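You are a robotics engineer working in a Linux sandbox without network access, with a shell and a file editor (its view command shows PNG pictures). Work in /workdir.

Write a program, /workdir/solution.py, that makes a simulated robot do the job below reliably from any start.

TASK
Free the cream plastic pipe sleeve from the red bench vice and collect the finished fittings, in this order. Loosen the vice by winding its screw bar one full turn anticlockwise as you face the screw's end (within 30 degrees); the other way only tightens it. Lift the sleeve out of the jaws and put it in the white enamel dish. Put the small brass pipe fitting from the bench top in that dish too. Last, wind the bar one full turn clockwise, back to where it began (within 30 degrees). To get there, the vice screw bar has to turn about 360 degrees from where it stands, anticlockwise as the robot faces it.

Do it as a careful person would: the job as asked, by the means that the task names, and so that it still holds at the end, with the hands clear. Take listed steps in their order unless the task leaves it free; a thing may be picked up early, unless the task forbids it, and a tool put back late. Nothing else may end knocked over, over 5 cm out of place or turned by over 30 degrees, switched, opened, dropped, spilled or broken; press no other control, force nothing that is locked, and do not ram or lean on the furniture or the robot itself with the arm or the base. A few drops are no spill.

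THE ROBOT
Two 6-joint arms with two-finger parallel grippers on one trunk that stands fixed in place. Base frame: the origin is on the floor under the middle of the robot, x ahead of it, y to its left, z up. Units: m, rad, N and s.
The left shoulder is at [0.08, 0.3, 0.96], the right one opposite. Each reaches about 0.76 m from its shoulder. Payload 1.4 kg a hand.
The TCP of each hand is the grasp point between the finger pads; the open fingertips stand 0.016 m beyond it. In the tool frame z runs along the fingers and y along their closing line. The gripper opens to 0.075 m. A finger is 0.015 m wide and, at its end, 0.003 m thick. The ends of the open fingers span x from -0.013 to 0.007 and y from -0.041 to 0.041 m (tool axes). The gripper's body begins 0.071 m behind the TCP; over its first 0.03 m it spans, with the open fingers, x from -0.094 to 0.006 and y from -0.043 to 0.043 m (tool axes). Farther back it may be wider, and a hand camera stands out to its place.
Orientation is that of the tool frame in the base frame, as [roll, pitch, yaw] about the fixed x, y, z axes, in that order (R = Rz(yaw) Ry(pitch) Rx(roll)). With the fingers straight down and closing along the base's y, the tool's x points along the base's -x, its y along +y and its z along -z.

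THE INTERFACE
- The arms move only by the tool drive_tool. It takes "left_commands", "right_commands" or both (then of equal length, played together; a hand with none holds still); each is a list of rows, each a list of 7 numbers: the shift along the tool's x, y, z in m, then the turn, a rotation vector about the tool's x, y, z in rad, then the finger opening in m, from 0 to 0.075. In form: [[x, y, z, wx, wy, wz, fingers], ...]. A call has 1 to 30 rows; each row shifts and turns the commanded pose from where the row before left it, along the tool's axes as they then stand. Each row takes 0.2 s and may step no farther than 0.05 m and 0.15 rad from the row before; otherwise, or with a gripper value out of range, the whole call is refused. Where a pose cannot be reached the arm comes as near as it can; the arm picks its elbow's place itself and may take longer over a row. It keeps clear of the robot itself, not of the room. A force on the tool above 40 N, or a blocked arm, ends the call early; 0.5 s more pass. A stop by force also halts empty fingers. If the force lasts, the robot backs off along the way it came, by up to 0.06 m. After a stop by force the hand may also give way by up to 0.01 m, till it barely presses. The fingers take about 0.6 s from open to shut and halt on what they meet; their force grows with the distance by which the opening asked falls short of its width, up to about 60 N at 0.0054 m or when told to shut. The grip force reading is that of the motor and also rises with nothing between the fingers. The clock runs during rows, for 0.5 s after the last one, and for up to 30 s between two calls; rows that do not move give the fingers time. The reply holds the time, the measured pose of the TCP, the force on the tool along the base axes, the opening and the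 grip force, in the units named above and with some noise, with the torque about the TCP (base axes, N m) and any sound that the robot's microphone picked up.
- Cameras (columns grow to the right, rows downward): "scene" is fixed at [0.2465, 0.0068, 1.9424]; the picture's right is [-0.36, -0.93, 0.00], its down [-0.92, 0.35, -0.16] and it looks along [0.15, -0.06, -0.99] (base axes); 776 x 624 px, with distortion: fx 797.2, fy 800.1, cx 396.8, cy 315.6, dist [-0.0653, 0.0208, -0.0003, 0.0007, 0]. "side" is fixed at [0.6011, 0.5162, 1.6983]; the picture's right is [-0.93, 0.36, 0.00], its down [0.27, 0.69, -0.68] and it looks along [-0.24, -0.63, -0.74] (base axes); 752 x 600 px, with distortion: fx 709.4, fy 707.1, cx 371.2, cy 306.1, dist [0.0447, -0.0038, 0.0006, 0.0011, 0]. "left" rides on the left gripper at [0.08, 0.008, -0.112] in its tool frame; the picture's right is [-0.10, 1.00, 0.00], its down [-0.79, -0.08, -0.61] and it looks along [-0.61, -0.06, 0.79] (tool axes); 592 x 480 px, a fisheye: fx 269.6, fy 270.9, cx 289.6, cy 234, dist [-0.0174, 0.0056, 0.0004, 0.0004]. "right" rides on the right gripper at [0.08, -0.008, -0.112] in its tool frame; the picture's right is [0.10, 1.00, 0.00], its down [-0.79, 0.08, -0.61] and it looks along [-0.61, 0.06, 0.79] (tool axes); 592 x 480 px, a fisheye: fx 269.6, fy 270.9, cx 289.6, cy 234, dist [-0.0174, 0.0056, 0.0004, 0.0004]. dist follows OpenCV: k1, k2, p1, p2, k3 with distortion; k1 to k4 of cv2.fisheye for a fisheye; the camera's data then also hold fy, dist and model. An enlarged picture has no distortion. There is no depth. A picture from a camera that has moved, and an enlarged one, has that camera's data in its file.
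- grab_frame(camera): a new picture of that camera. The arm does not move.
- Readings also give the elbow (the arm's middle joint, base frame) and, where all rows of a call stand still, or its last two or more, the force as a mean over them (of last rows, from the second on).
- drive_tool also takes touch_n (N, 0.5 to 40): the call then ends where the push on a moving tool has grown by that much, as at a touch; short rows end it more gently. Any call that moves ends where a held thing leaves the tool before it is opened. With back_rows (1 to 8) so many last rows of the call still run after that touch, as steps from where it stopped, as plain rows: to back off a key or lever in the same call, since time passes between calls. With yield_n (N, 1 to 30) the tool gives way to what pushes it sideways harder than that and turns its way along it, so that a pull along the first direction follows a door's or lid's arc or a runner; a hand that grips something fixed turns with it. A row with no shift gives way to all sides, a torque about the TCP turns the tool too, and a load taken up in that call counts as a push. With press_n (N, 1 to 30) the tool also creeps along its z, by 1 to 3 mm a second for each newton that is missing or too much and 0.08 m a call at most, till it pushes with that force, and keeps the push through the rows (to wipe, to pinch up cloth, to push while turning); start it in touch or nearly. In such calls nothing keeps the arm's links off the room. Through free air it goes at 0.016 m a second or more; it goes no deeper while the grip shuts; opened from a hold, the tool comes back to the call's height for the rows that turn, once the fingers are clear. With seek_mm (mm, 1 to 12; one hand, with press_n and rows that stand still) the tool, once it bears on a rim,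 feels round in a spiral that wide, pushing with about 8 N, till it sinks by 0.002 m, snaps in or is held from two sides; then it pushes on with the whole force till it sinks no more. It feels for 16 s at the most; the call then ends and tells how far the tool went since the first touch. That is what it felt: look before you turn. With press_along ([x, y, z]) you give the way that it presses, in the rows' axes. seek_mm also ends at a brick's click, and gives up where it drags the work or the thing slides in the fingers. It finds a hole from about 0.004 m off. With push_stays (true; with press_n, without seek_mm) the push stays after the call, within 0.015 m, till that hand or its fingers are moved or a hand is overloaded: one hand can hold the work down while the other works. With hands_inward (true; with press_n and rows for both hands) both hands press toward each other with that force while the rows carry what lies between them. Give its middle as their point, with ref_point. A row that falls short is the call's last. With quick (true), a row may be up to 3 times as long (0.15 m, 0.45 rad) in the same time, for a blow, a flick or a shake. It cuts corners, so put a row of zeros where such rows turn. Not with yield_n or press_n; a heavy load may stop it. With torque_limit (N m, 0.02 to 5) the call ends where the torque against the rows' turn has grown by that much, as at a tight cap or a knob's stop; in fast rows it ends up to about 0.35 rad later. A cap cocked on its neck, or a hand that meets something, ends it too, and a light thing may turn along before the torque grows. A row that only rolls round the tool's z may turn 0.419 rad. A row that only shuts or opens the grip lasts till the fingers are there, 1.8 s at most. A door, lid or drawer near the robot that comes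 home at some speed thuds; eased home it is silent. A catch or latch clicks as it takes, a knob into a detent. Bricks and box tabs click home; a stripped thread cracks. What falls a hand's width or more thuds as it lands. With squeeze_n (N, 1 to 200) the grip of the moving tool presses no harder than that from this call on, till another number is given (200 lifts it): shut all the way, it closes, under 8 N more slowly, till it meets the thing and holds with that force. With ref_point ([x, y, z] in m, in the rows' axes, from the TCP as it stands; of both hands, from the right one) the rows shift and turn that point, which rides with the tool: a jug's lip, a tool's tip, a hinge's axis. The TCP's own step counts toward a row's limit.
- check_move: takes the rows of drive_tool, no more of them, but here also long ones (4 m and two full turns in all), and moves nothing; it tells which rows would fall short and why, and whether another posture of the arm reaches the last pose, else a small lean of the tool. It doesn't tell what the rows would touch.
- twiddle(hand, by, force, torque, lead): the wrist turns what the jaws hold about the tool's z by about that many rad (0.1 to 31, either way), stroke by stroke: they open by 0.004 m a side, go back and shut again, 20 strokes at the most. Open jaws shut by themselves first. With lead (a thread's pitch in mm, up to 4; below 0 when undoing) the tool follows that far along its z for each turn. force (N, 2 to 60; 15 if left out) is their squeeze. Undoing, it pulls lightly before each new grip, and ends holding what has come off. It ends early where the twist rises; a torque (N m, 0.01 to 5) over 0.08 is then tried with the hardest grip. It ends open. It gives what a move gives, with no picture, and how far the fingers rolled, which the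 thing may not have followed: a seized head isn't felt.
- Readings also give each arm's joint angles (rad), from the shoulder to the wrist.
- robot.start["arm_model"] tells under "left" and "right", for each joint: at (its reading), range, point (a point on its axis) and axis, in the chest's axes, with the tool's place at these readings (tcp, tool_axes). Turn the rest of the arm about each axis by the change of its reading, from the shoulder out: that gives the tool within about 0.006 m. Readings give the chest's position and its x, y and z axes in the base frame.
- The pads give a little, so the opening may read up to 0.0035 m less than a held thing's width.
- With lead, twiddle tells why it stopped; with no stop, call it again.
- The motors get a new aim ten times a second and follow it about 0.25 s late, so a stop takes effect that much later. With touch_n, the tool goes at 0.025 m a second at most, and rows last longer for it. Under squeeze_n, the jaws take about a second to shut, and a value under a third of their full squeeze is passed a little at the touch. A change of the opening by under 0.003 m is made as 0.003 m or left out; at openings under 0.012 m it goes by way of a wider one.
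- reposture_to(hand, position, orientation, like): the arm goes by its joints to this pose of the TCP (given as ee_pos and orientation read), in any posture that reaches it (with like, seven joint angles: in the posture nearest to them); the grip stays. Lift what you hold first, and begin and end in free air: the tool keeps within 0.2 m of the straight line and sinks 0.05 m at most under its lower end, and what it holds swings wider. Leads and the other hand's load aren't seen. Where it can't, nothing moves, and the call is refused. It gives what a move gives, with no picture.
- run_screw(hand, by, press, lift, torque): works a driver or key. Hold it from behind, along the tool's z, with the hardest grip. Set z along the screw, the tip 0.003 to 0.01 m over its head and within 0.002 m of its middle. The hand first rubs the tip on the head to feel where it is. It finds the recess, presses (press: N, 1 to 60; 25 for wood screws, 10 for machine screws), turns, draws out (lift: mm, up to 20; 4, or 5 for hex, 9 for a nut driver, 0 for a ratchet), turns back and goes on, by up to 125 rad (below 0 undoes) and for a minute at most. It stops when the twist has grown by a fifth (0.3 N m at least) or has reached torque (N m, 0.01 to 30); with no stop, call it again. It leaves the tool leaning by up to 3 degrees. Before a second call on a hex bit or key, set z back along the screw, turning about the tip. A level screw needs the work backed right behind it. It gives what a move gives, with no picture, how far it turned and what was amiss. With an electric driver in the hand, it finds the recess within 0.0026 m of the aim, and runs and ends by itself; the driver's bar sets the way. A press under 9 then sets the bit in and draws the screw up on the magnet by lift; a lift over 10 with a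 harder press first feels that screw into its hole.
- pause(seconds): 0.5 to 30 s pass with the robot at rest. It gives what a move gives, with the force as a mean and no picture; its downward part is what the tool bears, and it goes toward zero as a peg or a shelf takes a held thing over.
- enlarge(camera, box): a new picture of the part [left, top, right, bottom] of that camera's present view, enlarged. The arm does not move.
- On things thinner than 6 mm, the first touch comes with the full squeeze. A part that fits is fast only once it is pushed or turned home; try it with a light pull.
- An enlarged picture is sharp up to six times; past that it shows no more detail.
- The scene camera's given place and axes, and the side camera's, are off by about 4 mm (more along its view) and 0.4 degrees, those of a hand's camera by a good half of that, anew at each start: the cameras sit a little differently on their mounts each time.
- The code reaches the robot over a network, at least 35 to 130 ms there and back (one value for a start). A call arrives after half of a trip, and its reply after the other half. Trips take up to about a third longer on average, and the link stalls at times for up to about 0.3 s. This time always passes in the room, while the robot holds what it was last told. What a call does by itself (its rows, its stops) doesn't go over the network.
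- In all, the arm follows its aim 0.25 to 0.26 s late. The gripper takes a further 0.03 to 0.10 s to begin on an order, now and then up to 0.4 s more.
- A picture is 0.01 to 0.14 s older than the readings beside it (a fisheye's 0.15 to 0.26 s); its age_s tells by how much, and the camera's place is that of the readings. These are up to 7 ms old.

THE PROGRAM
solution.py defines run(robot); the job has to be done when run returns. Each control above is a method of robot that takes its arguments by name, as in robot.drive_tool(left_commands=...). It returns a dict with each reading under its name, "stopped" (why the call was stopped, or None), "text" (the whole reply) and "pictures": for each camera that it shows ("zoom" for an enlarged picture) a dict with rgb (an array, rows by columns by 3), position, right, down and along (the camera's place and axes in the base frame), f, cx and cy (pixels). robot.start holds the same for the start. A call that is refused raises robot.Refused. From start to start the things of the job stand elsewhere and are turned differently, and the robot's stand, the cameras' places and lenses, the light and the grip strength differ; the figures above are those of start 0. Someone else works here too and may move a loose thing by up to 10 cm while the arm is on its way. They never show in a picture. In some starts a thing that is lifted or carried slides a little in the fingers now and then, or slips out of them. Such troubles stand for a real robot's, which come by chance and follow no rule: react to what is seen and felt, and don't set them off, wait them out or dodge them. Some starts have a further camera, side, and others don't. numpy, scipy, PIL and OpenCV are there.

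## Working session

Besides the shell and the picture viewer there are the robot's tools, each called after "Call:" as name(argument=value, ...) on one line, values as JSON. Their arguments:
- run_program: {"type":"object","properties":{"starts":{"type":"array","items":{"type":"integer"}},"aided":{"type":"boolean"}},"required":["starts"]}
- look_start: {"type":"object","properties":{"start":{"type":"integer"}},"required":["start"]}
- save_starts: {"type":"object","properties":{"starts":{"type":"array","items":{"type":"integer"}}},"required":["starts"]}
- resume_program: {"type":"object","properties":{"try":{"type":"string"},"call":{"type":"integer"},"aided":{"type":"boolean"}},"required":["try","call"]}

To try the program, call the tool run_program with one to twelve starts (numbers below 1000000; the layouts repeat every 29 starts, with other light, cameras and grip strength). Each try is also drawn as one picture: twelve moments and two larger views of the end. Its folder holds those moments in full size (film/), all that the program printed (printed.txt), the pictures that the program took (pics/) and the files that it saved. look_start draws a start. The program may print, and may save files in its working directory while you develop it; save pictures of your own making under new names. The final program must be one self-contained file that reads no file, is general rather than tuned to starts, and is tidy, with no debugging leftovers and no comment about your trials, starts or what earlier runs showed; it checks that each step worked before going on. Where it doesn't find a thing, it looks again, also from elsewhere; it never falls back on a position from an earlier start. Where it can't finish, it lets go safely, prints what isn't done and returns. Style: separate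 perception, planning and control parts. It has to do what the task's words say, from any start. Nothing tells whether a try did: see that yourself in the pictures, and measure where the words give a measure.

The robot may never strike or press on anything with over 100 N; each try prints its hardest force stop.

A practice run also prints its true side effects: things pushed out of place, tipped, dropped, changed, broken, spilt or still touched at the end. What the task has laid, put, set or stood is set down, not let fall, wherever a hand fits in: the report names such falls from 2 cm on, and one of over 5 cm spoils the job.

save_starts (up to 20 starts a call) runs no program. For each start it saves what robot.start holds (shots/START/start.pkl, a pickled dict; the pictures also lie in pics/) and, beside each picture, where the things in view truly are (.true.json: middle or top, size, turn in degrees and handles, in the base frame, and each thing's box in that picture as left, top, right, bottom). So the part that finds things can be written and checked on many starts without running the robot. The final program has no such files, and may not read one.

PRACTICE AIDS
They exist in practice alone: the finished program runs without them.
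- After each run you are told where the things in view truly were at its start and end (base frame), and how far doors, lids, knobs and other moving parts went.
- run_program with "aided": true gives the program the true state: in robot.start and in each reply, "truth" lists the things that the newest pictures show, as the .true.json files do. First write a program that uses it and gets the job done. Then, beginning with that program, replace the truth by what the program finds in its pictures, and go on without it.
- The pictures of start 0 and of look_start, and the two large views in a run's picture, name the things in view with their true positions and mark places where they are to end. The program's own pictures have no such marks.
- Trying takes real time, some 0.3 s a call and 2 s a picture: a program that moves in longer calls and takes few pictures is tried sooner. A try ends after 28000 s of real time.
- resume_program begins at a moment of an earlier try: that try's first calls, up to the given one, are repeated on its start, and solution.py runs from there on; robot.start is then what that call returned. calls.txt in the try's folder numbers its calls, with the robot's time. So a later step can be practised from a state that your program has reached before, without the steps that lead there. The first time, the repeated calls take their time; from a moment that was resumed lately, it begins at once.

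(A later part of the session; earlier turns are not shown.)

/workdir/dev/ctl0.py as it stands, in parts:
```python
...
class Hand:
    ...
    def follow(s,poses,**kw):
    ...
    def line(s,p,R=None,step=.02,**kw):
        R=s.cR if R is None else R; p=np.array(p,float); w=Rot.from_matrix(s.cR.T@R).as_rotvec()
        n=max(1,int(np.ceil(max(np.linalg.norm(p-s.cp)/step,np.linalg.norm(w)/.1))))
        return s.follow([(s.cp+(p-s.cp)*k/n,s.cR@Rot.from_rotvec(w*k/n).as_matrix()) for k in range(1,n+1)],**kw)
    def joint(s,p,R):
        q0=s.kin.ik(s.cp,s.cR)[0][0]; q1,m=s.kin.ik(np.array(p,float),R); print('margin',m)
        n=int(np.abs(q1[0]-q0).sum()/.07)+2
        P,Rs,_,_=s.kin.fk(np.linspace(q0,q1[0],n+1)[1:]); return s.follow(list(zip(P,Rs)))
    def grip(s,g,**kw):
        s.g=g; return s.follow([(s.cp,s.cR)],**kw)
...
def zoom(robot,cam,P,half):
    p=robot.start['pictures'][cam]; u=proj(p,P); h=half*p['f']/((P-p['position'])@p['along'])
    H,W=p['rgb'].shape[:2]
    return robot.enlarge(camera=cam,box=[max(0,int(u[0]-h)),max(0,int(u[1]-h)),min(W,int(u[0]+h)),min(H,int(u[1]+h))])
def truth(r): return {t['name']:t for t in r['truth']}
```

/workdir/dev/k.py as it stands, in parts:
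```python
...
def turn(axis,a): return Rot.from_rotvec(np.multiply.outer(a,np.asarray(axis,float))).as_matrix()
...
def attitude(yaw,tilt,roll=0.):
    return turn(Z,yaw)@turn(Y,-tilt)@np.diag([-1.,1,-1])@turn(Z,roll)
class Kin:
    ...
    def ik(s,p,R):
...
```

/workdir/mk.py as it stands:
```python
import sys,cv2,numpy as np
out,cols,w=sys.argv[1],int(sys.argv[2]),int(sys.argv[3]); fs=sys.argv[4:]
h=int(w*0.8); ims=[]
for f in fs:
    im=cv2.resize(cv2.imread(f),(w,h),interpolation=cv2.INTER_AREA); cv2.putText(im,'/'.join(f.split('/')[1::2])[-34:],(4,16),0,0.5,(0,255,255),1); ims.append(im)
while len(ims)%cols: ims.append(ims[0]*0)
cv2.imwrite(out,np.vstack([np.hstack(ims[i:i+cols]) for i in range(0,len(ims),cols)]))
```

```bash
cd /workdir; cut -c1-190 runs/007_start0/printed.txt | head -42; ls runs/007_start0/pics/*.png | tail -n +5 | xargs -n1 basename | tr '\n' ' '; python3 mk.py v/a.jpg 3 600 $(ls runs/007_start0/pics/*.png | tail -n +5| head -9);  python3 mk.py v/b.jpg 4 450 $(ls runs/007_start0/pics/*.png | tail -n +14| head -8)
```

```text
1.6 right cmd [ 0.2975 -0.4093  0.9346] err mm [ 2.7 -1.4 -1.5] deg [-0.1 -0.1 -0.2] f [ 5.6 -1.   0.4] 0.075 None []
2.3 right cmd [ 0.2975 -0.4093  0.9346] err mm [ 2.7 -1.4 -1.5] deg [-0.1 -0.1 -0.2] f [ 3.5 -1.2  0.8] 0.075 None []
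3.1 right cmd [ 0.2975 -0.4093  0.9346] err mm [ 2.7 -1.4 -1.5] deg [-0.1 -0.1 -0.2] f [ 3.  -0.9 -0.1] 0.075 None []
3.9 right cmd [ 0.2975 -0.4093  0.9366] err mm [ 1.2 -0.7 -3.4] deg [-0.   0.4 -0.2] f [ 2.1 -0.3 -1.9] 0.075 None []
4.6 right cmd [ 0.2975 -0.4093  0.9386] err mm [-0.4  0.  -4.1] deg [ 0.1  0.6 -0.2] f [ 2.1 -1.3 -1.8] 0.075 None []
5.4 right cmd [ 0.2975 -0.4093  0.9406] err mm [-1.4  0.  -4.9] deg [ 0.2  0.8 -0.2] f [-1.7  1.1 -2.6] 0.075 None []
6.1 right cmd [ 0.2975 -0.4093  0.9426] err mm [-0.9  0.3 -5.4] deg [ 0.2  0.8 -0.1] f [-0.4  0.9 -2.4] 0.075 None []
7.9 left cmd [0.2982 0.3008 0.935 ] err mm [ 2.4  0.2 -1.7] deg [-0.1 -0.   0.2] f [ 3.4 -0.2 -1. ] 0.075 None []
margin [1.05956932]
14.5 left cmd [ 0.27   -0.0699  1.2   ] err mm [  92.7   89.3 -118.4] deg [20.2 17.2 19.8] f [ 4.7 -2.8  3. ] 0.075 None []
17.4 left cmd [ 0.27   -0.0699  1.2   ] err mm [ 2.3 -1.7 -4.1] deg [0.7 0.4 0.6] f [ 2.4 -1.  -0.2] 0.075 None []
18.5 left cmd [ 0.27   -0.0699  1.2   ] err mm [ 2.1 -1.7 -4.1] deg [0.7 0.4 0.6] f [ 1.7 -1.4  1. ] 0.0297 None []
19.5 left cmd [ 0.27   -0.0699  1.2   ] err mm [ 1.8 -1.5 -3.6] deg [0.6 0.3 0.4] f [ 1.2 -1.5  0.3] 0.0 None []
margin [0.48869367]
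26.2 left cmd [ 0.27   -0.0699  1.2   ] err mm [ 6.2 -0.7 -4.5] deg [-3.7 10.3  0. ] f [ 1.8 -1.4  1.7] 0.0 None []
27.6 left cmd [ 0.27   -0.0699  1.2   ] err mm [ 1.  -1.7 -0.5] deg [ 0.3  0.3 -0.3] f [ 2.7 -1.7  2.3] 0.0 None []
margin [0.40359605]
34.3 left cmd [0.3 0.3 1. ] err mm [  85.8 -202.    64.8] deg [ 16.8 -48.6 -75.8] f [-2.5  0.3 -2.2] 0.0 None []
40.9 left cmd [0.3 0.3 1. ] err mm [ 28.2 -26.4   0.7] deg [  2.5  -8.  -16.3] f [-0.2 -1.1 -0.2] 0.0 None []
42.9 left cmd [0.3 0.3 1. ] err mm [ 0.7 -0.6 -1.7] deg [ 0.2 -0.2 -0.5] f [-0.7  0.1 -1.6] 0.0 None []
44.0 right cmd [ 0.2975 -0.4093  0.9426] err mm [-0.5  0.3 -3.4] deg [ 0.1  0.7 -0.1] f [-1.  -0.2 -2.1] 0.0 None []
margin [0.69789956]
50.6 right cmd [ 0.3153 -0.1307  0.984 ] err mm [  26.4 -175.   -38.6] deg [-14.8  41.5  -0.9] f [ 2.2 -0.8  1.3] 0.0 None []
57.2 right cmd [ 0.3153 -0.1307  0.984 ] err mm [ 21.2 -48.3 -15.4] deg [-9.5 11.3 -1.4] f [ 0.8 -1.2  0.7] 0.0 None []
60.1 right cmd [ 0.3153 -0.1307  0.984 ] err mm [ 0.6  1.4 -0.3] deg [-0.3  0.4  0.3] f [3.1 4.5 3.1] 0.0 None []
61.3 right cmd [ 0.3741 -0.1365  0.984 ] err mm [-3.4 -2.2 -1.4] deg [-0.2  0.1 -0.4] f [-3.2 -2.5 -0.9] 0.0 None []
63.6 right cmd [ 0.3739 -0.1307  0.94  ] err mm [ 5.8  3.3 12.1] deg [ 1.5 -2.  -0.4] f [0.6 2.9 4.1] 0.0 None []
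15 6.800000000000182 {'name': 'pvc sleeve', 'centre': [0.466, -0.196, 1.037], 'size': [0.04, 0.035, 0.045], 'yaw': -5.0, 'tilt': 52, 'foot_top_z': [1.007, 1.067]}
66.1 right cmd [ 0.3705 -0.1575  0.9048] err mm [ 8.2 16.3 12.8] deg [ 3.9 -2.6  1. ] f [0.3 2.7 2.4] 0.0 None []
60 41.90000000000009 {'name': 'pvc sleeve', 'centre': [0.465, -0.196, 1.037], 'size': [0.04, 0.035, 0.045], 'yaw': -5.0, 'tilt': 51, 'foot_top_z': [1.007, 1.066]}
68.5 right cmd [ 0.3655 -0.2012  0.899 ] err mm [ 4.2 43.7 11.2] deg [ 6.7 -1.5  7.8] f [ 1.5 13.9 -0.9] 0.0 None []
105 60.69999999999982 {'name': 'pvc sleeve', 'centre': [0.465, -0.196, 1.036], 'size': [0.04, 0.035, 0.045], 'yaw': -5.0, 'tilt': 51, 'foot_top_z': [1.007, 1.066]}
70.9 right cmd [ 0.3613 -0.2362  0.926 ] err mm [-9.9 49.1 -4. ] deg [ 7.5  2.1 11.3] f [-5.9  7.7 -2.4] 0.0 None []
150 58.30000000000018 {'name': 'pvc sleeve', 'centre': [0.465, -0.196, 1.036], 'size': [0.04, 0.035, 0.045], 'yaw': -5.0, 'tilt': 51, 'foot_top_z': [1.007, 1.066]}
73.3 right cmd [ 0.36   -0.2419  0.97  ] err mm [-0.2  0.4 -3.9] deg [0.2 0.2 0.1] f [-0.2 -1.5 -2.1] 0.0 None []
195 58.30000000000018 {'name': 'pvc sleeve', 'centre': [0.465, -0.196, 1.036], 'size': [0.04, 0.035, 0.045], 'yaw': -5.0, 'tilt': 51, 'foot_top_z': [1.007, 1.066]}
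75.8 right cmd [ 0.3619 -0.215   1.0052] err mm [ -6.6  -7.7 -11.3] deg [-1.9  2.  -0.6] f [-2.5 -2.5 -2.2] 0.0 None []
240 64.59999999999991 {'name': 'pvc sleeve', 'centre': [0.465, -0.196, 1.036], 'size': [0.04, 0.035, 0.045], 'yaw': -5.0, 'tilt': 50, 'foot_top_z': [1.007, 1.066]}
78.2 right cmd [ 0.3654 -0.1711  1.011 ] err mm [ -6.4 -15.4  -9. ] deg [-3.4  1.8 -1.5] f [-2.8 -4.4 -1.1] 0.0 None []
285 96.30000000000018 {'name': 'pvc sleeve', 'centre': [0.465, -0.196, 1.036], 'size': [0.04, 0.035, 0.045], 'yaw': -5.0, 'tilt': 49, 'foot_top_z': [1.006, 1.066]}
80.6 right cmd [ 0.3681 -0.136   0.984 ] err mm [ -5.9 -14.9  -1.2] deg [-3.9  1.3 -1.1] f [-2.6 -2.3  3.8] 0.0 None []
330 151.19999999999982 {'name': 'pvc sleeve', 'centre': [0.465, -0.196, 1.036], 'size': [0.04, 0.035, 0.045], 'yaw': -5.0, 'tilt': 48, 'foot_top_z': [1.006, 1.065]}
013_zoom.png 014_zoom.png 016_zoom.png 019_zoom.png 020_left.png 024_zoom.png 025_zoom.png 026_zoom.png 041_zoom.png 043_zoom.png 045_zoom.png 048_zoom.png 050_zoom.png 052_zoom.png 055_zoom.png 057_zoom.png 060_zoom.png 062_zoom.png 063_right.png 
```

View /workdir/v/a.jpg

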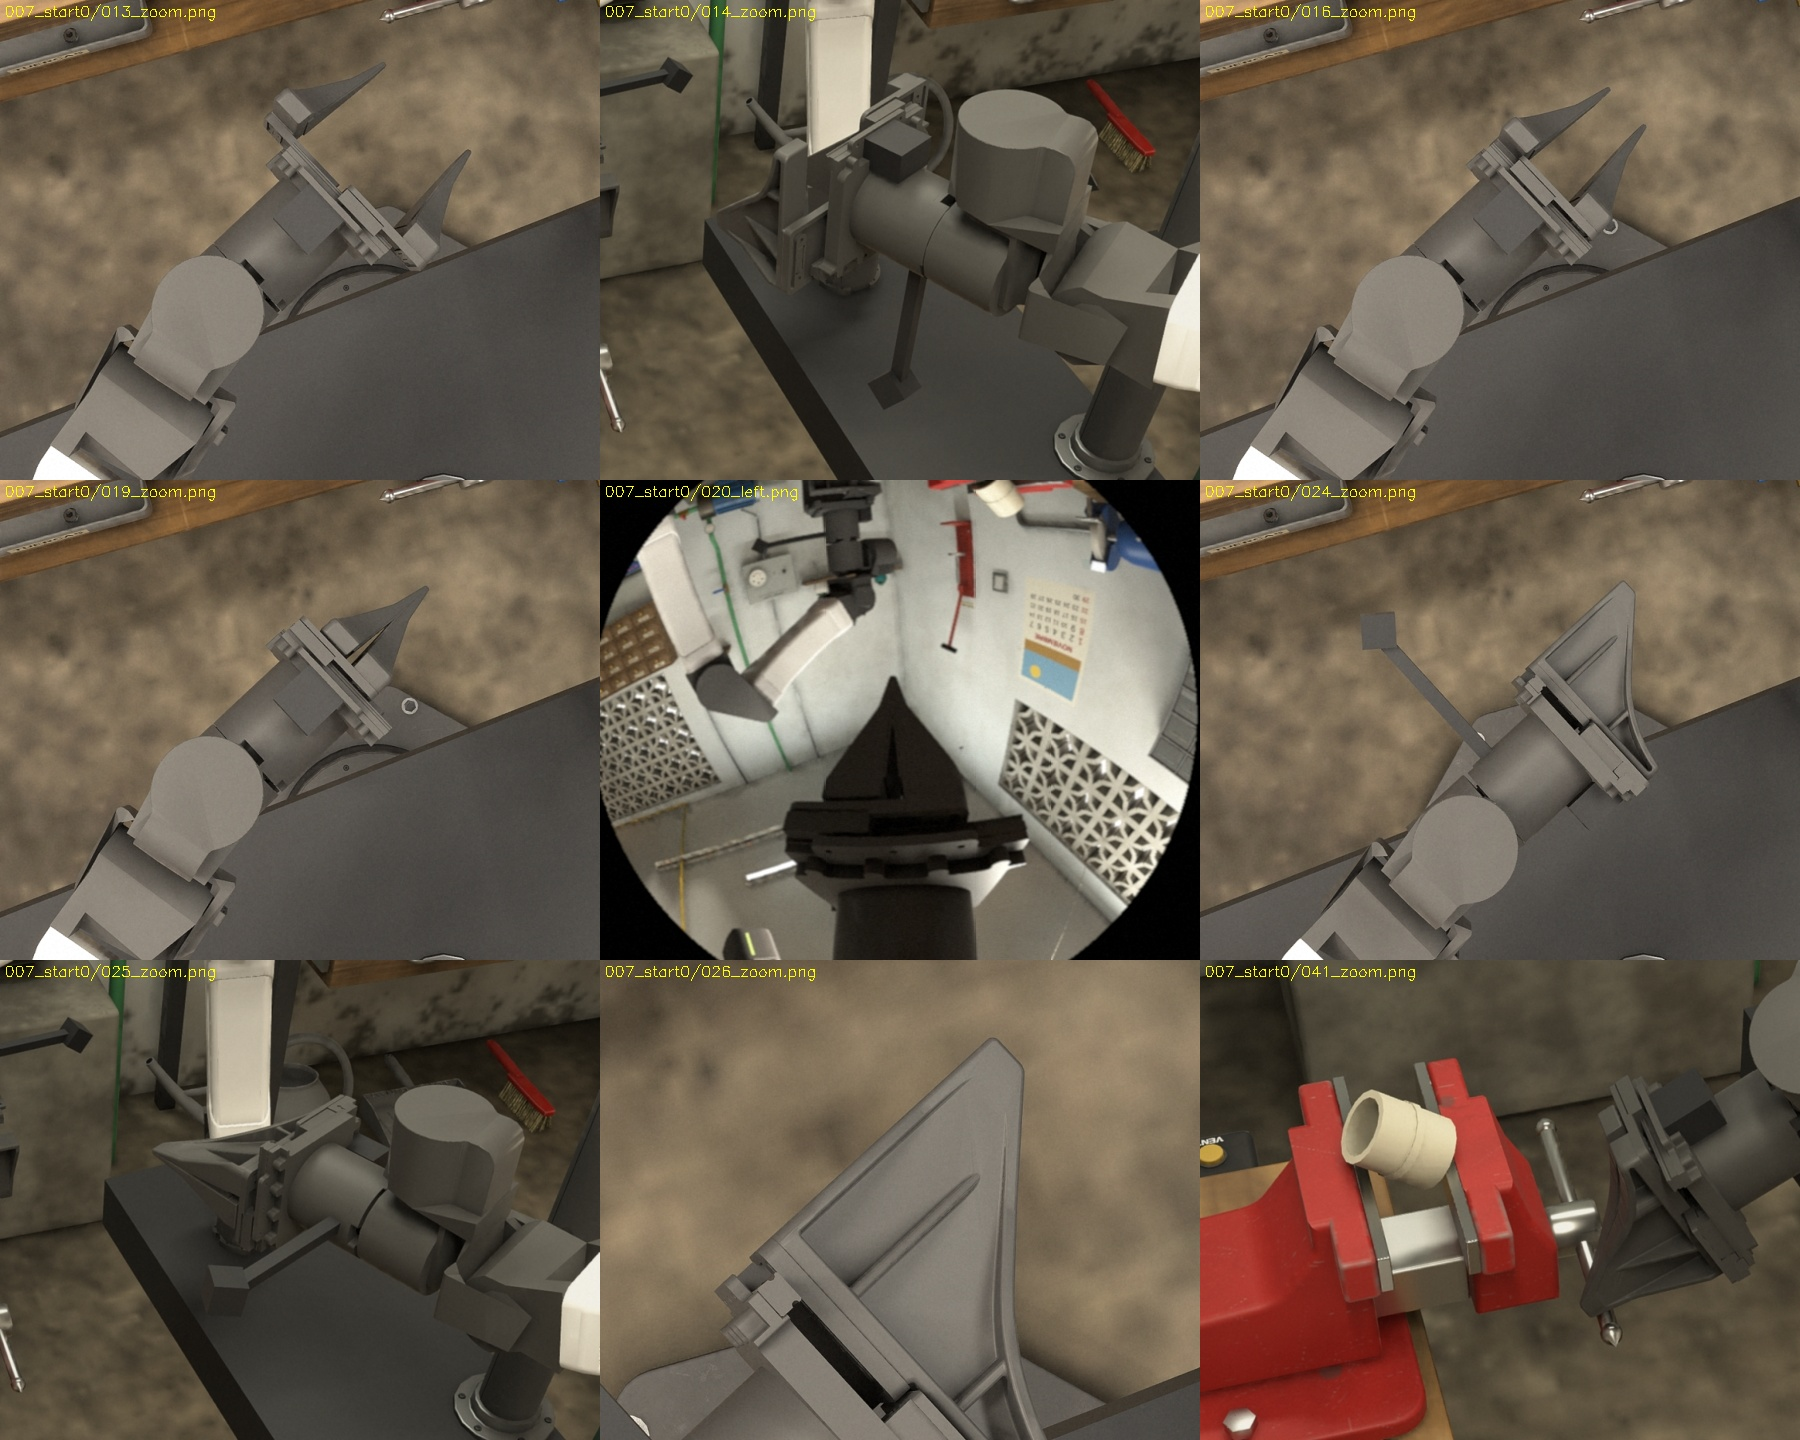

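View /workdir/v/b.jpg

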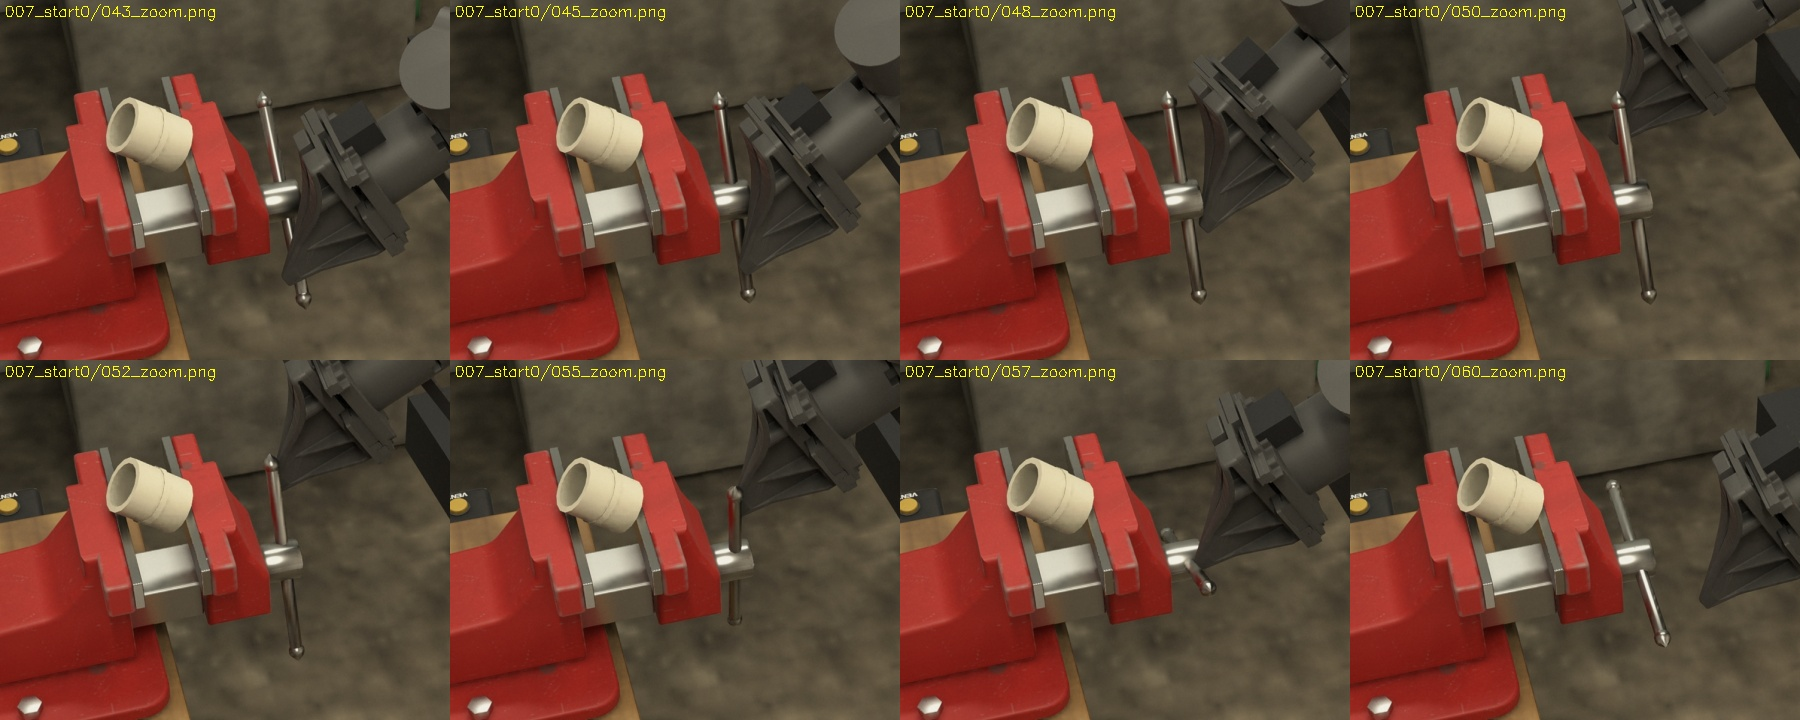

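```bash
cd /workdir/dev; sed -i 's|np.abs(q1\[0\]-q0).sum()/.07|np.abs(q1[0]-q0).sum()/.12|' ctl0.py; cat > e2.py <<'E'
def run(robot):
    T=truth(robot.start); b=np.array(T['vice screw bar']['centre']); sl=np.array(T['pvc sleeve']['centre']); y=np.arctan2(*(sl-b)[1::-1]); V=turn(Z,y)
    for c in ('scene','side'): zoom(robot,c,b+V@[.09,0,.02],.13)
    h=Hand(robot,'right'); l=Hand(robot,'left')
    for a,yy in ((h,-.3),(l,.3)):
        a.line(a.cp-V[:,0]*.1); a.joint([.26,yy,1.1],attitude(0,1.0))
    for c in ('scene','side'): zoom(robot,c,b+V@[.09,0,.02],.13)
    def pose(a,tilt,dx=0,back=0,r=.055):
        a=np.radians(a); u=V@[0,-np.cos(a),np.sin(a)]; z=attitude(y,np.radians(tilt))[:,2]; x=-(u-(u@z)*z); x/=np.linalg.norm(x)
        return b+r*u+V[:,0]*dx-z*back,np.c_[x,np.cross(z,x),z]
    for tilt in range(90,40,-5):
        P=[pose(a,tilt,0,k) for a in range(-10,191,10) for k in (0,.05)]
        m=h.kin.ik(np.array([p for p,_ in P]),np.array([R for _,R in P]))[1].min()
        if m>.12: break
    print('tilt',tilt,m)
    def show():
        r=zoom(robot,'side',b+V@[.05,0,.03],.12); T=truth(r); d=V.T@(h.p-b); print('   hand angle %.1f r %.4f x %.4f'%(np.degrees(np.arctan2(d[2],-d[1])),np.hypot(*d[1:]),d[0]),'bar %.1f'%(T['vice screw bar']['now']-2160),T['pvc sleeve']['tilt'],(V.T@(T['pvc sleeve']['centre']-b)).round(3))
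    for k in range(2):
        h.g=.05; h.joint(*pose(0,tilt,-.003*k,.05)); robot.grab_frame(camera='right')
        h.line(*pose(0,tilt,-.003*k)); h.grip(0,squeeze_n=12)
        for a0 in (0,90):
            h.follow([pose(a,tilt,-.003*(k+a/180)) for a in range(a0+6,a0+91,6)]); show()
        h.follow([pose(186,tilt,-.003*(k+1))]); show()
        h.grip(.04); h.line(*pose(180,tilt,-.003*k,.05)); robot.grab_frame(camera='right')
        h.follow([pose(a,tilt,-.003,.05) for a in range(174,89,-6)]); robot.grab_frame(camera='right')
    show()
    h.g=.075; h.line(h.cp+[0,0,.08]); R=attitude(y,np.radians(35)); h.line(sl-R[:,2]*.06,R); robot.grab_frame(camera='right')
    h.line(sl-R[:,2]*.03,R); robot.grab_frame(camera='right'); show()
E
cat k.py ctl0.py e2.py > ../solution.py
```

```text
(no output)
```

Call:
run_program(starts=[0,8,25], aided=true)

```text
start 0: the program ran to its end; ended at 67 s after 46 calls; force stops 0; side effects: none; picture: runs/008_start0/film.png
truly, at the start (base frame, m): vice screw bar middle [0.374, -0.187, 0.947], turned to 2160.0 degrees (shut 0.0, open 200.0); pvc sleeve middle [0.466, -0.196, 1.037], turned -5.0 degrees; enamel dish middle [0.555, -0.023, 0.919], turned -96.0 degrees; brass nipple middle [0.58, 0.129, 0.914], turned -20.0 degrees; vice jaw middle [0.449, -0.194, 0.971], slid to 0.036 (shut 0.0, open 0.08); compressor switch middle [0.545, -0.529, 0.712], turned to -0.0 degrees (shut 0.0, open 44.0); pipe coupling middle [0.624, 0.466, 0.919], turned -5.0 degrees; light bulb middle [0.651, 0.159, 0.954], turned -5.0 degrees; compressor relief valve middle [0.539, -0.589, 0.703], slid to -0.0 (shut 0.0, open 0.003); pipe coupling middle [0.632, 0.524, 0.919], turned -5.0 degrees; water pump pliers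 middle [0.726, 0.332, 0.747], turned -5.0 degrees; pliers drawer middle [0.733, 0.332, 0.753], slid to 0.0 (shut 0.0, open 0.3); pipe coupling middle [0.642, 0.579, 0.919], turned -5.0 degrees; blown light bulb middle [0.688, 0.065, 0.954], turned -5.0 degrees; light bulb middle [0.741, 0.151, 0.954], turned -5.0 degrees; pipe welder switch middle [0.745, 0.562, 0.951], turned to -0.0 degrees (shut 0.0, open 44.0)
truly, at the end (base frame, m): vice screw bar middle [0.368, -0.187, 0.947], turned to 2524.2 degrees (shut 0.0, open 200.0); pvc sleeve middle [0.463, -0.195, 1.034], turned -5.0 degrees; enamel dish middle [0.555, -0.023, 0.919], turned -96.0 degrees; brass nipple middle [0.58, 0.129, 0.914], turned -20.0 degrees; vice jaw middle [0.443, -0.193, 0.971], slid to 0.0421 (shut 0.0, open 0.08); blown light bulb middle [0.688, 0.065, 0.954], turned -5.0 degrees; light bulb middle [0.651, 0.159, 0.954], turned -5.0 degrees; pipe coupling middle [0.624, 0.466, 0.919], turned -5.0 degrees
truly, parts that move: vice screw bar turns from 0 (shut) to 200 (open) degrees: 2160 at the start, 2159.1 to 2524.2 on the way, 2524.2 at the end; vice jaw slides from 0 (shut) to 80 (open) mm: 36 at the start, 36 to 42.1 on the way, 42.1 at the end; compressor switch turns from 0 (shut) to 44 (open) degrees: -0 at the start, -0 to -0 on the way, -0 at the end; compressor relief valve slides from 0 (shut) to 3 (open) mm: -0 at the start, -0 to -0 on the way, -0 at the end; pliers drawer slides from 0 (shut) to 300 (open) mm: 0 at the start, 0 to 0 on the way, 0 at the end; pipe welder switch turns from 0 (shut) to 44 (open) degrees: -0 at the start, -0 to -0 on the way, -0 at the end
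.132   0.947 ] err mm [-5.9 -4.1  6. ] deg [-1.9 -0.4 -0.5] f [-7.7  0.1  4.7] 0.0097 None []
   hand angle 173.2 r 0.0507 x -0.0084 bar 179.3 47 [ 0.091 -0.     0.088]
30.4 right cmd [ 0.3763 -0.1323  0.9413] err mm [-5.5 -3.7  6.6] deg [-2.1 -0.4 -0.8] f [-7.7  0.4  6. ] 0.0097 None []
   hand angle 179.0 r 0.0505 x -0.0082 bar 185.2 47 [ 0.091 -0.     0.088]
31.9 right cmd [ 0.3763 -0.1323  0.9413] err mm [-6.  -3.3  7.2] deg [-2.1 -0.5 -0.6] f [-1.   0.1  0.4] 0.0398 None []
33.0 right cmd [ 0.3363 -0.128   0.972 ] err mm [ 0.  -1.3 -5.1] deg [-0.6  0.5  0.5] f [ 1.7 -0.8 -3.6] 0.0398 None []
36.7 right cmd [ 0.3279 -0.1825  1.027 ] err mm [1.4 0.9 1.8] deg [-0.4 -0.2  0.1] f [1.  0.7 0.3] 0.0398 None []
margin [0.21693524]
43.1 right cmd [ 0.3226 -0.2372  0.972 ] err mm [0.7 1.3 2. ] deg [-0.5 -0.1  0.2] f [0.2 2.8 1.8] 0.0498 None []
44.3 right cmd [ 0.3657 -0.2414  0.947 ] err mm [1.3 0.6 2.8] deg [ 0.2 -0.3 -0.2] f [-0.9 -0.5  4.7] 0.0498 None []
47.7 right cmd [ 0.3657 -0.2414  0.947 ] err mm [ 0.7  1.4 -1.2] deg [-0.7  0.2  0.6] f [1.8 0.9 0.4] 0.012 None []
51.2 right cmd [ 0.3695 -0.1866  1.002 ] err mm [-8.3 -3.3 -5.3] deg [-0.4  1.4 -0.1] f [-8.  -3.4  1.2] 0.01 None []
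   hand angle 85.2 r 0.0499 x -0.0125 bar 268.2 47 [0.09  0.001 0.088]
54.8 right cmd [ 0.3734 -0.1317  0.947 ] err mm [-2.9 -6.8  5.2] deg [-1.4 -0.2 -1.2] f [-4.2 -0.3  4.2] 0.01 None []
   hand angle 173.8 r 0.0482 x -0.0082 bar 358.3 47 [0.089 0.001 0.087]
55.7 right cmd [ 0.3734 -0.132   0.9413] err mm [-2.5 -6.6  5.8] deg [-1.6 -0.6 -1.4] f [-4.5 -2.6  3.5] 0.01 None []
   hand angle 179.9 r 0.0479 x -0.0078 bar 364.2 47 [0.089 0.001 0.087]
57.1 right cmd [ 0.3734 -0.132   0.9413] err mm [-2.9 -6.6  6.2] deg [-1.6 -0.7 -1.5] f [ 0.   0.5 -0.5] 0.04 None []
58.3 right cmd [ 0.3333 -0.1278  0.972 ] err mm [ 0.1 -0.8 -4.8] deg [-0.6  0.7  0.7] f [ 2.1 -1.1 -3.4] 0.04 None []
61.9 right cmd [ 0.3279 -0.1825  1.027 ] err mm [1.6 2.1 2.6] deg [-0.2 -0.3  0. ] f [1.1 0.9 2.9] 0.04 None []
   hand angle 91.6 r 0.0826 x -0.0449 bar 364.2 47 [0.089 0.001 0.087]
63.6 right cmd [ 0.3279 -0.1825  1.107 ] err mm [ 0.4  0.4 -2.3] deg [-0.2  0.1  0.3] f [-1.1 -2.4 -3. ] 0.075 None []
65.3 right cmd [ 0.4317 -0.1926  1.0861] err mm [-0.8  1.3  0.7] deg [ 0.  -0.4 -0.4] f [-5.8 -1.3 -6.2] 0.075 None []
66.4 right cmd [ 0.4489 -0.1943  1.0616] err mm [-0.7  1.2  5.8] deg [ 0.1 -0.7 -0.5] f [-1.1  0.9  1.5] 0.075 None []
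   hand angle 90.5 r 0.1204 x 0.0744 bar 364.2 47 [0.089 0.001 0.087]

start 8: the program ran to its end; ended at 72 s after 46 calls; force stops 0; side effects: none; picture: runs/008_start8/film.png
truly, at the start (base frame, m): vice screw bar middle [0.415, 0.116, 0.95], turned to 2160.0 degrees (shut 0.0, open 200.0); pvc sleeve middle [0.484, 0.176, 1.04], turned 41.0 degrees; enamel dish middle [0.609, 0.408, 0.922], turned -71.0 degrees; brass nipple middle [0.429, 0.602, 0.918], turned 153.0 degrees; light bulb middle [0.477, 0.661, 0.957], turned 41.0 degrees; pipe coupling middle [0.114, 0.747, 0.922], turned 41.0 degrees; blown light bulb middle [0.57, 0.622, 0.957], turned 41.0 degrees; vice jaw middle [0.471, 0.165, 0.974], slid to 0.036 (shut 0.0, open 0.08); pipe coupling middle [0.078, 0.794, 0.922], turned 41.0 degrees; pliers drawer middle [0.287, 0.734, 0.756], slid to 0.0 (shut 0.0, open 0.3); light bulb middle [0.545, 0.72, 0.957], turned 41.0 degrees; pipe coupling middle [0.046, 0.839, 0.922], turned 41.0 degrees
truly, at the end (base frame, m): vice screw bar middle [0.41, 0.112, 0.95], turned to 2525.3 degrees (shut 0.0, open 200.0); pvc sleeve middle [0.482, 0.174, 1.037], turned 41.0 degrees; enamel dish middle [0.609, 0.408, 0.922], turned -71.0 degrees; brass nipple middle [0.429, 0.602, 0.918], turned 153.0 degrees; vice jaw middle [0.466, 0.161, 0.974], slid to 0.0421 (shut 0.0, open 0.08); light bulb middle [0.477, 0.661, 0.957], turned 41.0 degrees; blown light bulb middle [0.57, 0.622, 0.957], turned 41.0 degrees
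truly, parts that move: vice screw bar turns from 0 (shut) to 200 (open) degrees: 2160 at the start, 2159.8 to 2525.3 on the way, 2525.3 at the end; vice jaw slides from 0 (shut) to 80 (open) mm: 36 at the start, 36 to 42.1 on the way, 42.1 at the end; pliers drawer slides from 0 (shut) to 300 (open) mm: 0 at the start, 0 to 0 on the way, 0 at the end; compressor switch turns from 0 (shut) to 44 (open) degrees: -0 at the start, -0 to -0 on the way, -0 at the end
hand angle -178.7 r 0.0550 x -0.0033 bar 184.9 47 [ 0.09  -0.     0.089]
38.0 right cmd [0.3768 0.1553 0.9443] err mm [-0.4 -0.1  4.7] deg [ 1.1  0.2 -0.2] f [-0.7 -0.2  1.9] 0.04 None []
39.1 right cmd [0.3413 0.1248 0.9544] err mm [ 1.3  0.2 -5.5] deg [-1.2  0.2  0.2] f [ 1.9  3.7 -3.2] 0.04 None []
42.7 right cmd [0.3751 0.0813 1.0094] err mm [ 0.8  1.3 -1.7] deg [-0.3 -0.4 -0. ] f [ 0.5  4.1 -2.3] 0.04 None []
margin [0.29409133]
48.7 right cmd [0.4112 0.0399 0.9543] err mm [1.8 2.3 2.8] deg [-0.2 -0.4  0.1] f [0.6 2.6 0.3] 0.05 None []
49.9 right cmd [0.4488 0.0725 0.95  ] err mm [-0.7 -1.1  3. ] deg [-0.  -0.8  0.2] f [-3.7 -3.   2.1] 0.05 None []
53.7 right cmd [0.4488 0.0725 0.95  ] err mm [0.6 0.3 5.6] deg [ 0.7 -1.2 -0. ] f [-1.4 -1.4  0.8] 0.012 None []
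57.3 right cmd [0.4116 0.113  1.005 ] err mm [ 0.8 -1.   3.7] deg [1.6 0.2 0.1] f [-1.3 -3.2  0.2] 0.012 None []
   hand angle 88.7 r 0.0587 x -0.0046 bar 268.9 47 [ 0.09  -0.     0.088]
60.9 right cmd [0.3744 0.1536 0.95  ] err mm [0.5 0.  4.2] deg [ 1.2  0.2 -0. ] f [-2.2 -3.2  2.6] 0.012 None []
   hand angle 175.6 r 0.0548 x -0.0056 bar 359.2 47 [ 0.089 -0.     0.087]
61.6 right cmd [0.3746 0.1533 0.9443] err mm [ 1.2 -0.   4.1] deg [ 1.1  0.4 -0.2] f [-1.  -2.1  3. ] 0.012 None []
   hand angle -178.3 r 0.0539 x -0.0051 bar 365.2 47 [ 0.089 -0.     0.087]
62.6 right cmd [0.3746 0.1533 0.9443] err mm [ 1.2 -0.   2. ] deg [ 0.7  0.3 -0.2] f [-1.4 -2.4  0.4] 0.04 None []
63.8 right cmd [0.3391 0.1229 0.9544] err mm [ 3.2 -0.5 -6.7] deg [-1.1 -0.  -0. ] f [ 2.   3.  -2.7] 0.04 None []
67.3 right cmd [0.3751 0.0813 1.0094] err mm [ 2.   2.6 -2.1] deg [-0.3 -0.4  0. ] f [1.4 3.7 0.2] 0.04 None []
   hand angle 90.6 r 0.0573 x -0.0497 bar 365.3 47 [ 0.089 -0.     0.087]
69.0 right cmd [0.3751 0.0813 1.0894] err mm [  1.7   0.4 -10.4] deg [-0.7  0.2 -0. ] f [ 1.   0.  -4.4] 0.075 None []
71.0 right cmd [0.458  0.1534 1.0891] err mm [-22.4 -20.2   1.1] deg [  8.9 -10.6   0.1] f [-4.  -4.6 -2.1] 0.075 None ["right hand out of reach, approached as far as the arm can: row 7 (row 7: the arm can't take that pose from this posture; short by 0.006 m and 0.035 rad)"]
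72.0 right cmd [0.471  0.1647 1.0646] err mm [-27.1 -25.8  17. ] deg [  9.3 -10.9  -0.1] f [-1.1 -1.8  0.2] 0.075 None ["right hand out of reach, approached as far as the arm can: row 2 (row 2: the arm can't take that pose from this posture; short by 0.016 m and 0.0 rad)"]
   hand angle 89.3 r 0.1316 x 0.0368 bar 365.3 47 [ 0.089 -0.     0.087]

start 25: the program ran to its end; ended at 65 s after 46 calls; force stops 0; side effects: none; picture: runs/008_start25/film.png
truly, at the start (base frame, m): vice screw bar middle [0.37, -0.137, 0.942], turned to 2160.0 degrees (shut 0.0, open 200.0); pvc sleeve middle [0.462, -0.139, 1.032], turned -2.0 degrees; enamel dish middle [0.656, 0.005, 0.914], turned -150.0 degrees; brass nipple middle [0.516, 0.348, 0.91], turned -83.0 degrees; vice jaw middle [0.445, -0.138, 0.966], slid to 0.036 (shut 0.0, open 0.08); light bulb middle [0.678, 0.311, 0.949], turned -1.0 degrees; pipe coupling middle [0.576, 0.532, 0.914], turned -1.0 degrees; compressor switch middle [0.563, -0.466, 0.707], turned to -0.0 degrees (shut 0.0, open 44.0); water pump pliers middle [0.687, 0.405, 0.742], turned -1.0 degrees; compressor relief valve middle [0.561, -0.527, 0.699], slid to -0.0 (shut 0.0, open 0.003); pipe coupling middle [0.581, 0.59, 0.914], turned -1.0 degrees; pliers drawer middle [0.694, 0.405, 0.748], slid to 0.0 (shut 0.0, open 0.3); blown light bulb middle [0.721, 0.219, 0.949], turned -1.0 degrees; light bulb middle [0.768, 0.308, 0.949], turned -1.0 degrees; pipe coupling middle [0.587, 0.646, 0.914], turned -1.0 degrees; pipe welder switch middle [0.691, 0.635, 0.947], turned to -0.0 degrees (shut 0.0, open 44.0)
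truly, at the end (base frame, m): vice screw bar middle [0.367, -0.136, 0.942], turned to 2385.1 degrees (shut 0.0, open 200.0); pvc sleeve middle [0.461, -0.139, 1.031], turned -2.0 degrees; enamel dish middle [0.656, 0.005, 0.914], turned -150.0 degrees; brass nipple middle [0.516, 0.348, 0.91], turned -83.0 degrees; vice jaw middle [0.441, -0.138, 0.966], slid to 0.0398 (shut 0.0, open 0.08); pipe coupling middle [0.576, 0.532, 0.914], turned -1.0 degrees; light bulb middle [0.678, 0.311, 0.949], turned -1.0 degrees
truly, parts that move: vice screw bar turns from 0 (shut) to 200 (open) degrees: 2160 at the start, 2160 to 2385.1 on the way, 2385.1 at the end; vice jaw slides from 0 (shut) to 80 (open) mm: 36 at the start, 36 to 39.8 on the way, 39.8 at the end; compressor switch turns from 0 (shut) to 44 (open) degrees: -0 at the start, -0 to -0 on the way, -0 at the end; compressor relief valve slides from 0 (shut) to 3 (open) mm: -0 at the start, -0 to -0 on the way, -0 at the end; pliers drawer slides from 0 (shut) to 300 (open) mm: 0 at the start, 0 to 0 on the way, 0 at the end; pipe welder switch turns from 0 (shut) to 44 (open) degrees: -0 at the start, -0 to -0 on the way, -0 at the end
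10.2] deg [ 3.4 -1.4 -2.5] f [-0.7  1.   1.8] 0.0143 None []
   hand angle 175.5 r 0.0572 x -0.0017 bar 173.8 48 [ 0.091 -0.     0.089]
30.3 right cmd [ 0.3682 -0.0822  0.9363] err mm [ 2.6  2.2 11.1] deg [ 2.3 -1.4 -1.6] f [-0.3  0.7  0.2] 0.0403 None []
31.5 right cmd [ 0.3358 -0.0812  0.9774] err mm [ 1.7 -1.2  0.6] deg [ 0.7 -0.5 -0.7] f [1.8 4.2 1. ] 0.0403 None []
35.1 right cmd [ 0.3317 -0.1362  1.0324] err mm [0.1 0.7 4.7] deg [ 0.5 -1.1 -0.7] f [1.9 2.1 2.8] 0.0403 None []
margin [0.16776483]
41.2 right cmd [ 0.3305 -0.1912  0.9774] err mm [-0.9  0.9  3.6] deg [ 0.8 -1.1 -0.6] f [1.8 2.6 2.7] 0.0502 None []
42.4 right cmd [ 0.3658 -0.1919  0.942 ] err mm [-0.1  1.   6.2] deg [ 1.3 -1.  -1.2] f [-1.5  0.1  0.6] 0.0502 None []
45.8 right cmd [ 0.3658 -0.1919  0.942 ] err mm [-1.7  1.3  2.1] deg [ 1.6 -0.2 -1.4] f [-1.6  0.7  0.6] 0.0117 None []
49.5 right cmd [ 0.3655 -0.1369  0.997 ] err mm [-1.4 -3.7  4.1] deg [ 1.5 -0.7 -1.6] f [0.7 0.4 0.9] 0.0 stopped in row 15 (right hand): the held thing left the tool; the commanded pose is now the measured one ['stopped in row 15 (right hand): the held thing left the tool; the commanded pose is now the measured one']
   hand angle 86.4 r 0.0592 x -0.0058 bar 225.1 48 [ 0.091 -0.     0.089]
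53.1 right cmd [ 0.3652 -0.0819  0.942 ] err mm [ 1.5 -2.9  8. ] deg [ 1.9 -0.7 -1.7] f [-0.6 -1.   1.6] 0.0 None []
   hand angle 171.3 r 0.0527 x -0.0044 bar 225.1 48 [ 0.091 -0.     0.089]
54.0 right cmd [ 0.3652 -0.0822  0.9363] err mm [ 1.7 -2.5  8.5] deg [ 2.4 -0.7 -1.8] f [0.9 2.1 1.8] 0.0 None []
   hand angle 176.9 r 0.0523 x -0.0042 bar 225.1 48 [ 0.091 -0.     0.089]
55.0 right cmd [ 0.3652 -0.0822  0.9363] err mm [ 1.5 -2.2  7. ] deg [ 2.  -0.5 -1.6] f [-0.7 -1.2  1.5] 0.04 None []
56.2 right cmd [ 0.3328 -0.0812  0.9774] err mm [ 0.7 -4.3 -2.1] deg [ 0.8  0.2 -1.5] f [ 0.  -2.6 -2.6] 0.04 None []
59.8 right cmd [ 0.3317 -0.1362  1.0324] err mm [-0.2 -2.8  3.6] deg [ 1.  -0.5 -1.3] f [ 0.  -1.6 -0.9] 0.04 None []
   hand angle 88.3 r 0.0940 x -0.0384 bar 225.1 48 [ 0.091 -0.     0.089]
61.5 right cmd [ 0.3317 -0.1362  1.1124] err mm [-3.6 -6.3  4. ] deg [ 1.6 -1.  -1.4] f [-1.5 -2.4 -4.2] 0.0749 None []
63.4 right cmd [ 0.4276 -0.1383  1.0811] err mm [-3.7 -6.8  4.5] deg [ 1.4 -1.3 -1.8] f [-6.2 -2.4 -5.8] 0.0749 None []
64.4 right cmd [ 0.4448 -0.1386  1.0566] err mm [-4.1 -6.5  8.9] deg [ 1.5 -1.3 -1.7] f [-4.5 -0.6 -0.8] 0.0749 None []
   hand angle 87.0 r 0.1237 x 0.0709 bar 225.1 48 [ 0.091 -0.     0.089]
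```

```bash
cd /workdir; ls runs/008_start25/pics/*.png | xargs -n1 basename | tr '\n' ' '; f() { ls runs/008_start$1/pics/*right.png | sed -n "$2"; }; python3 mk.py v/a.jpg 3 592 $(f 25 '2,4p;8,9p') $(f 8 '2p;4p') $(f 0 '4p;9p')
```

```text
000_left.png 000_right.png 000_scene.png 000_side.png 001_zoom.png 002_zoom.png 008_zoom.png 009_zoom.png 013_right.png 018_zoom.png 021_zoom.png 023_zoom.png 026_right.png 029_right.png 032_right.png 037_zoom.png 039_zoom.png 041_zoom.png 045_right.png 047_right.png 048_zoom.png 052_right.png 054_right.png 055_zoom.png 
```

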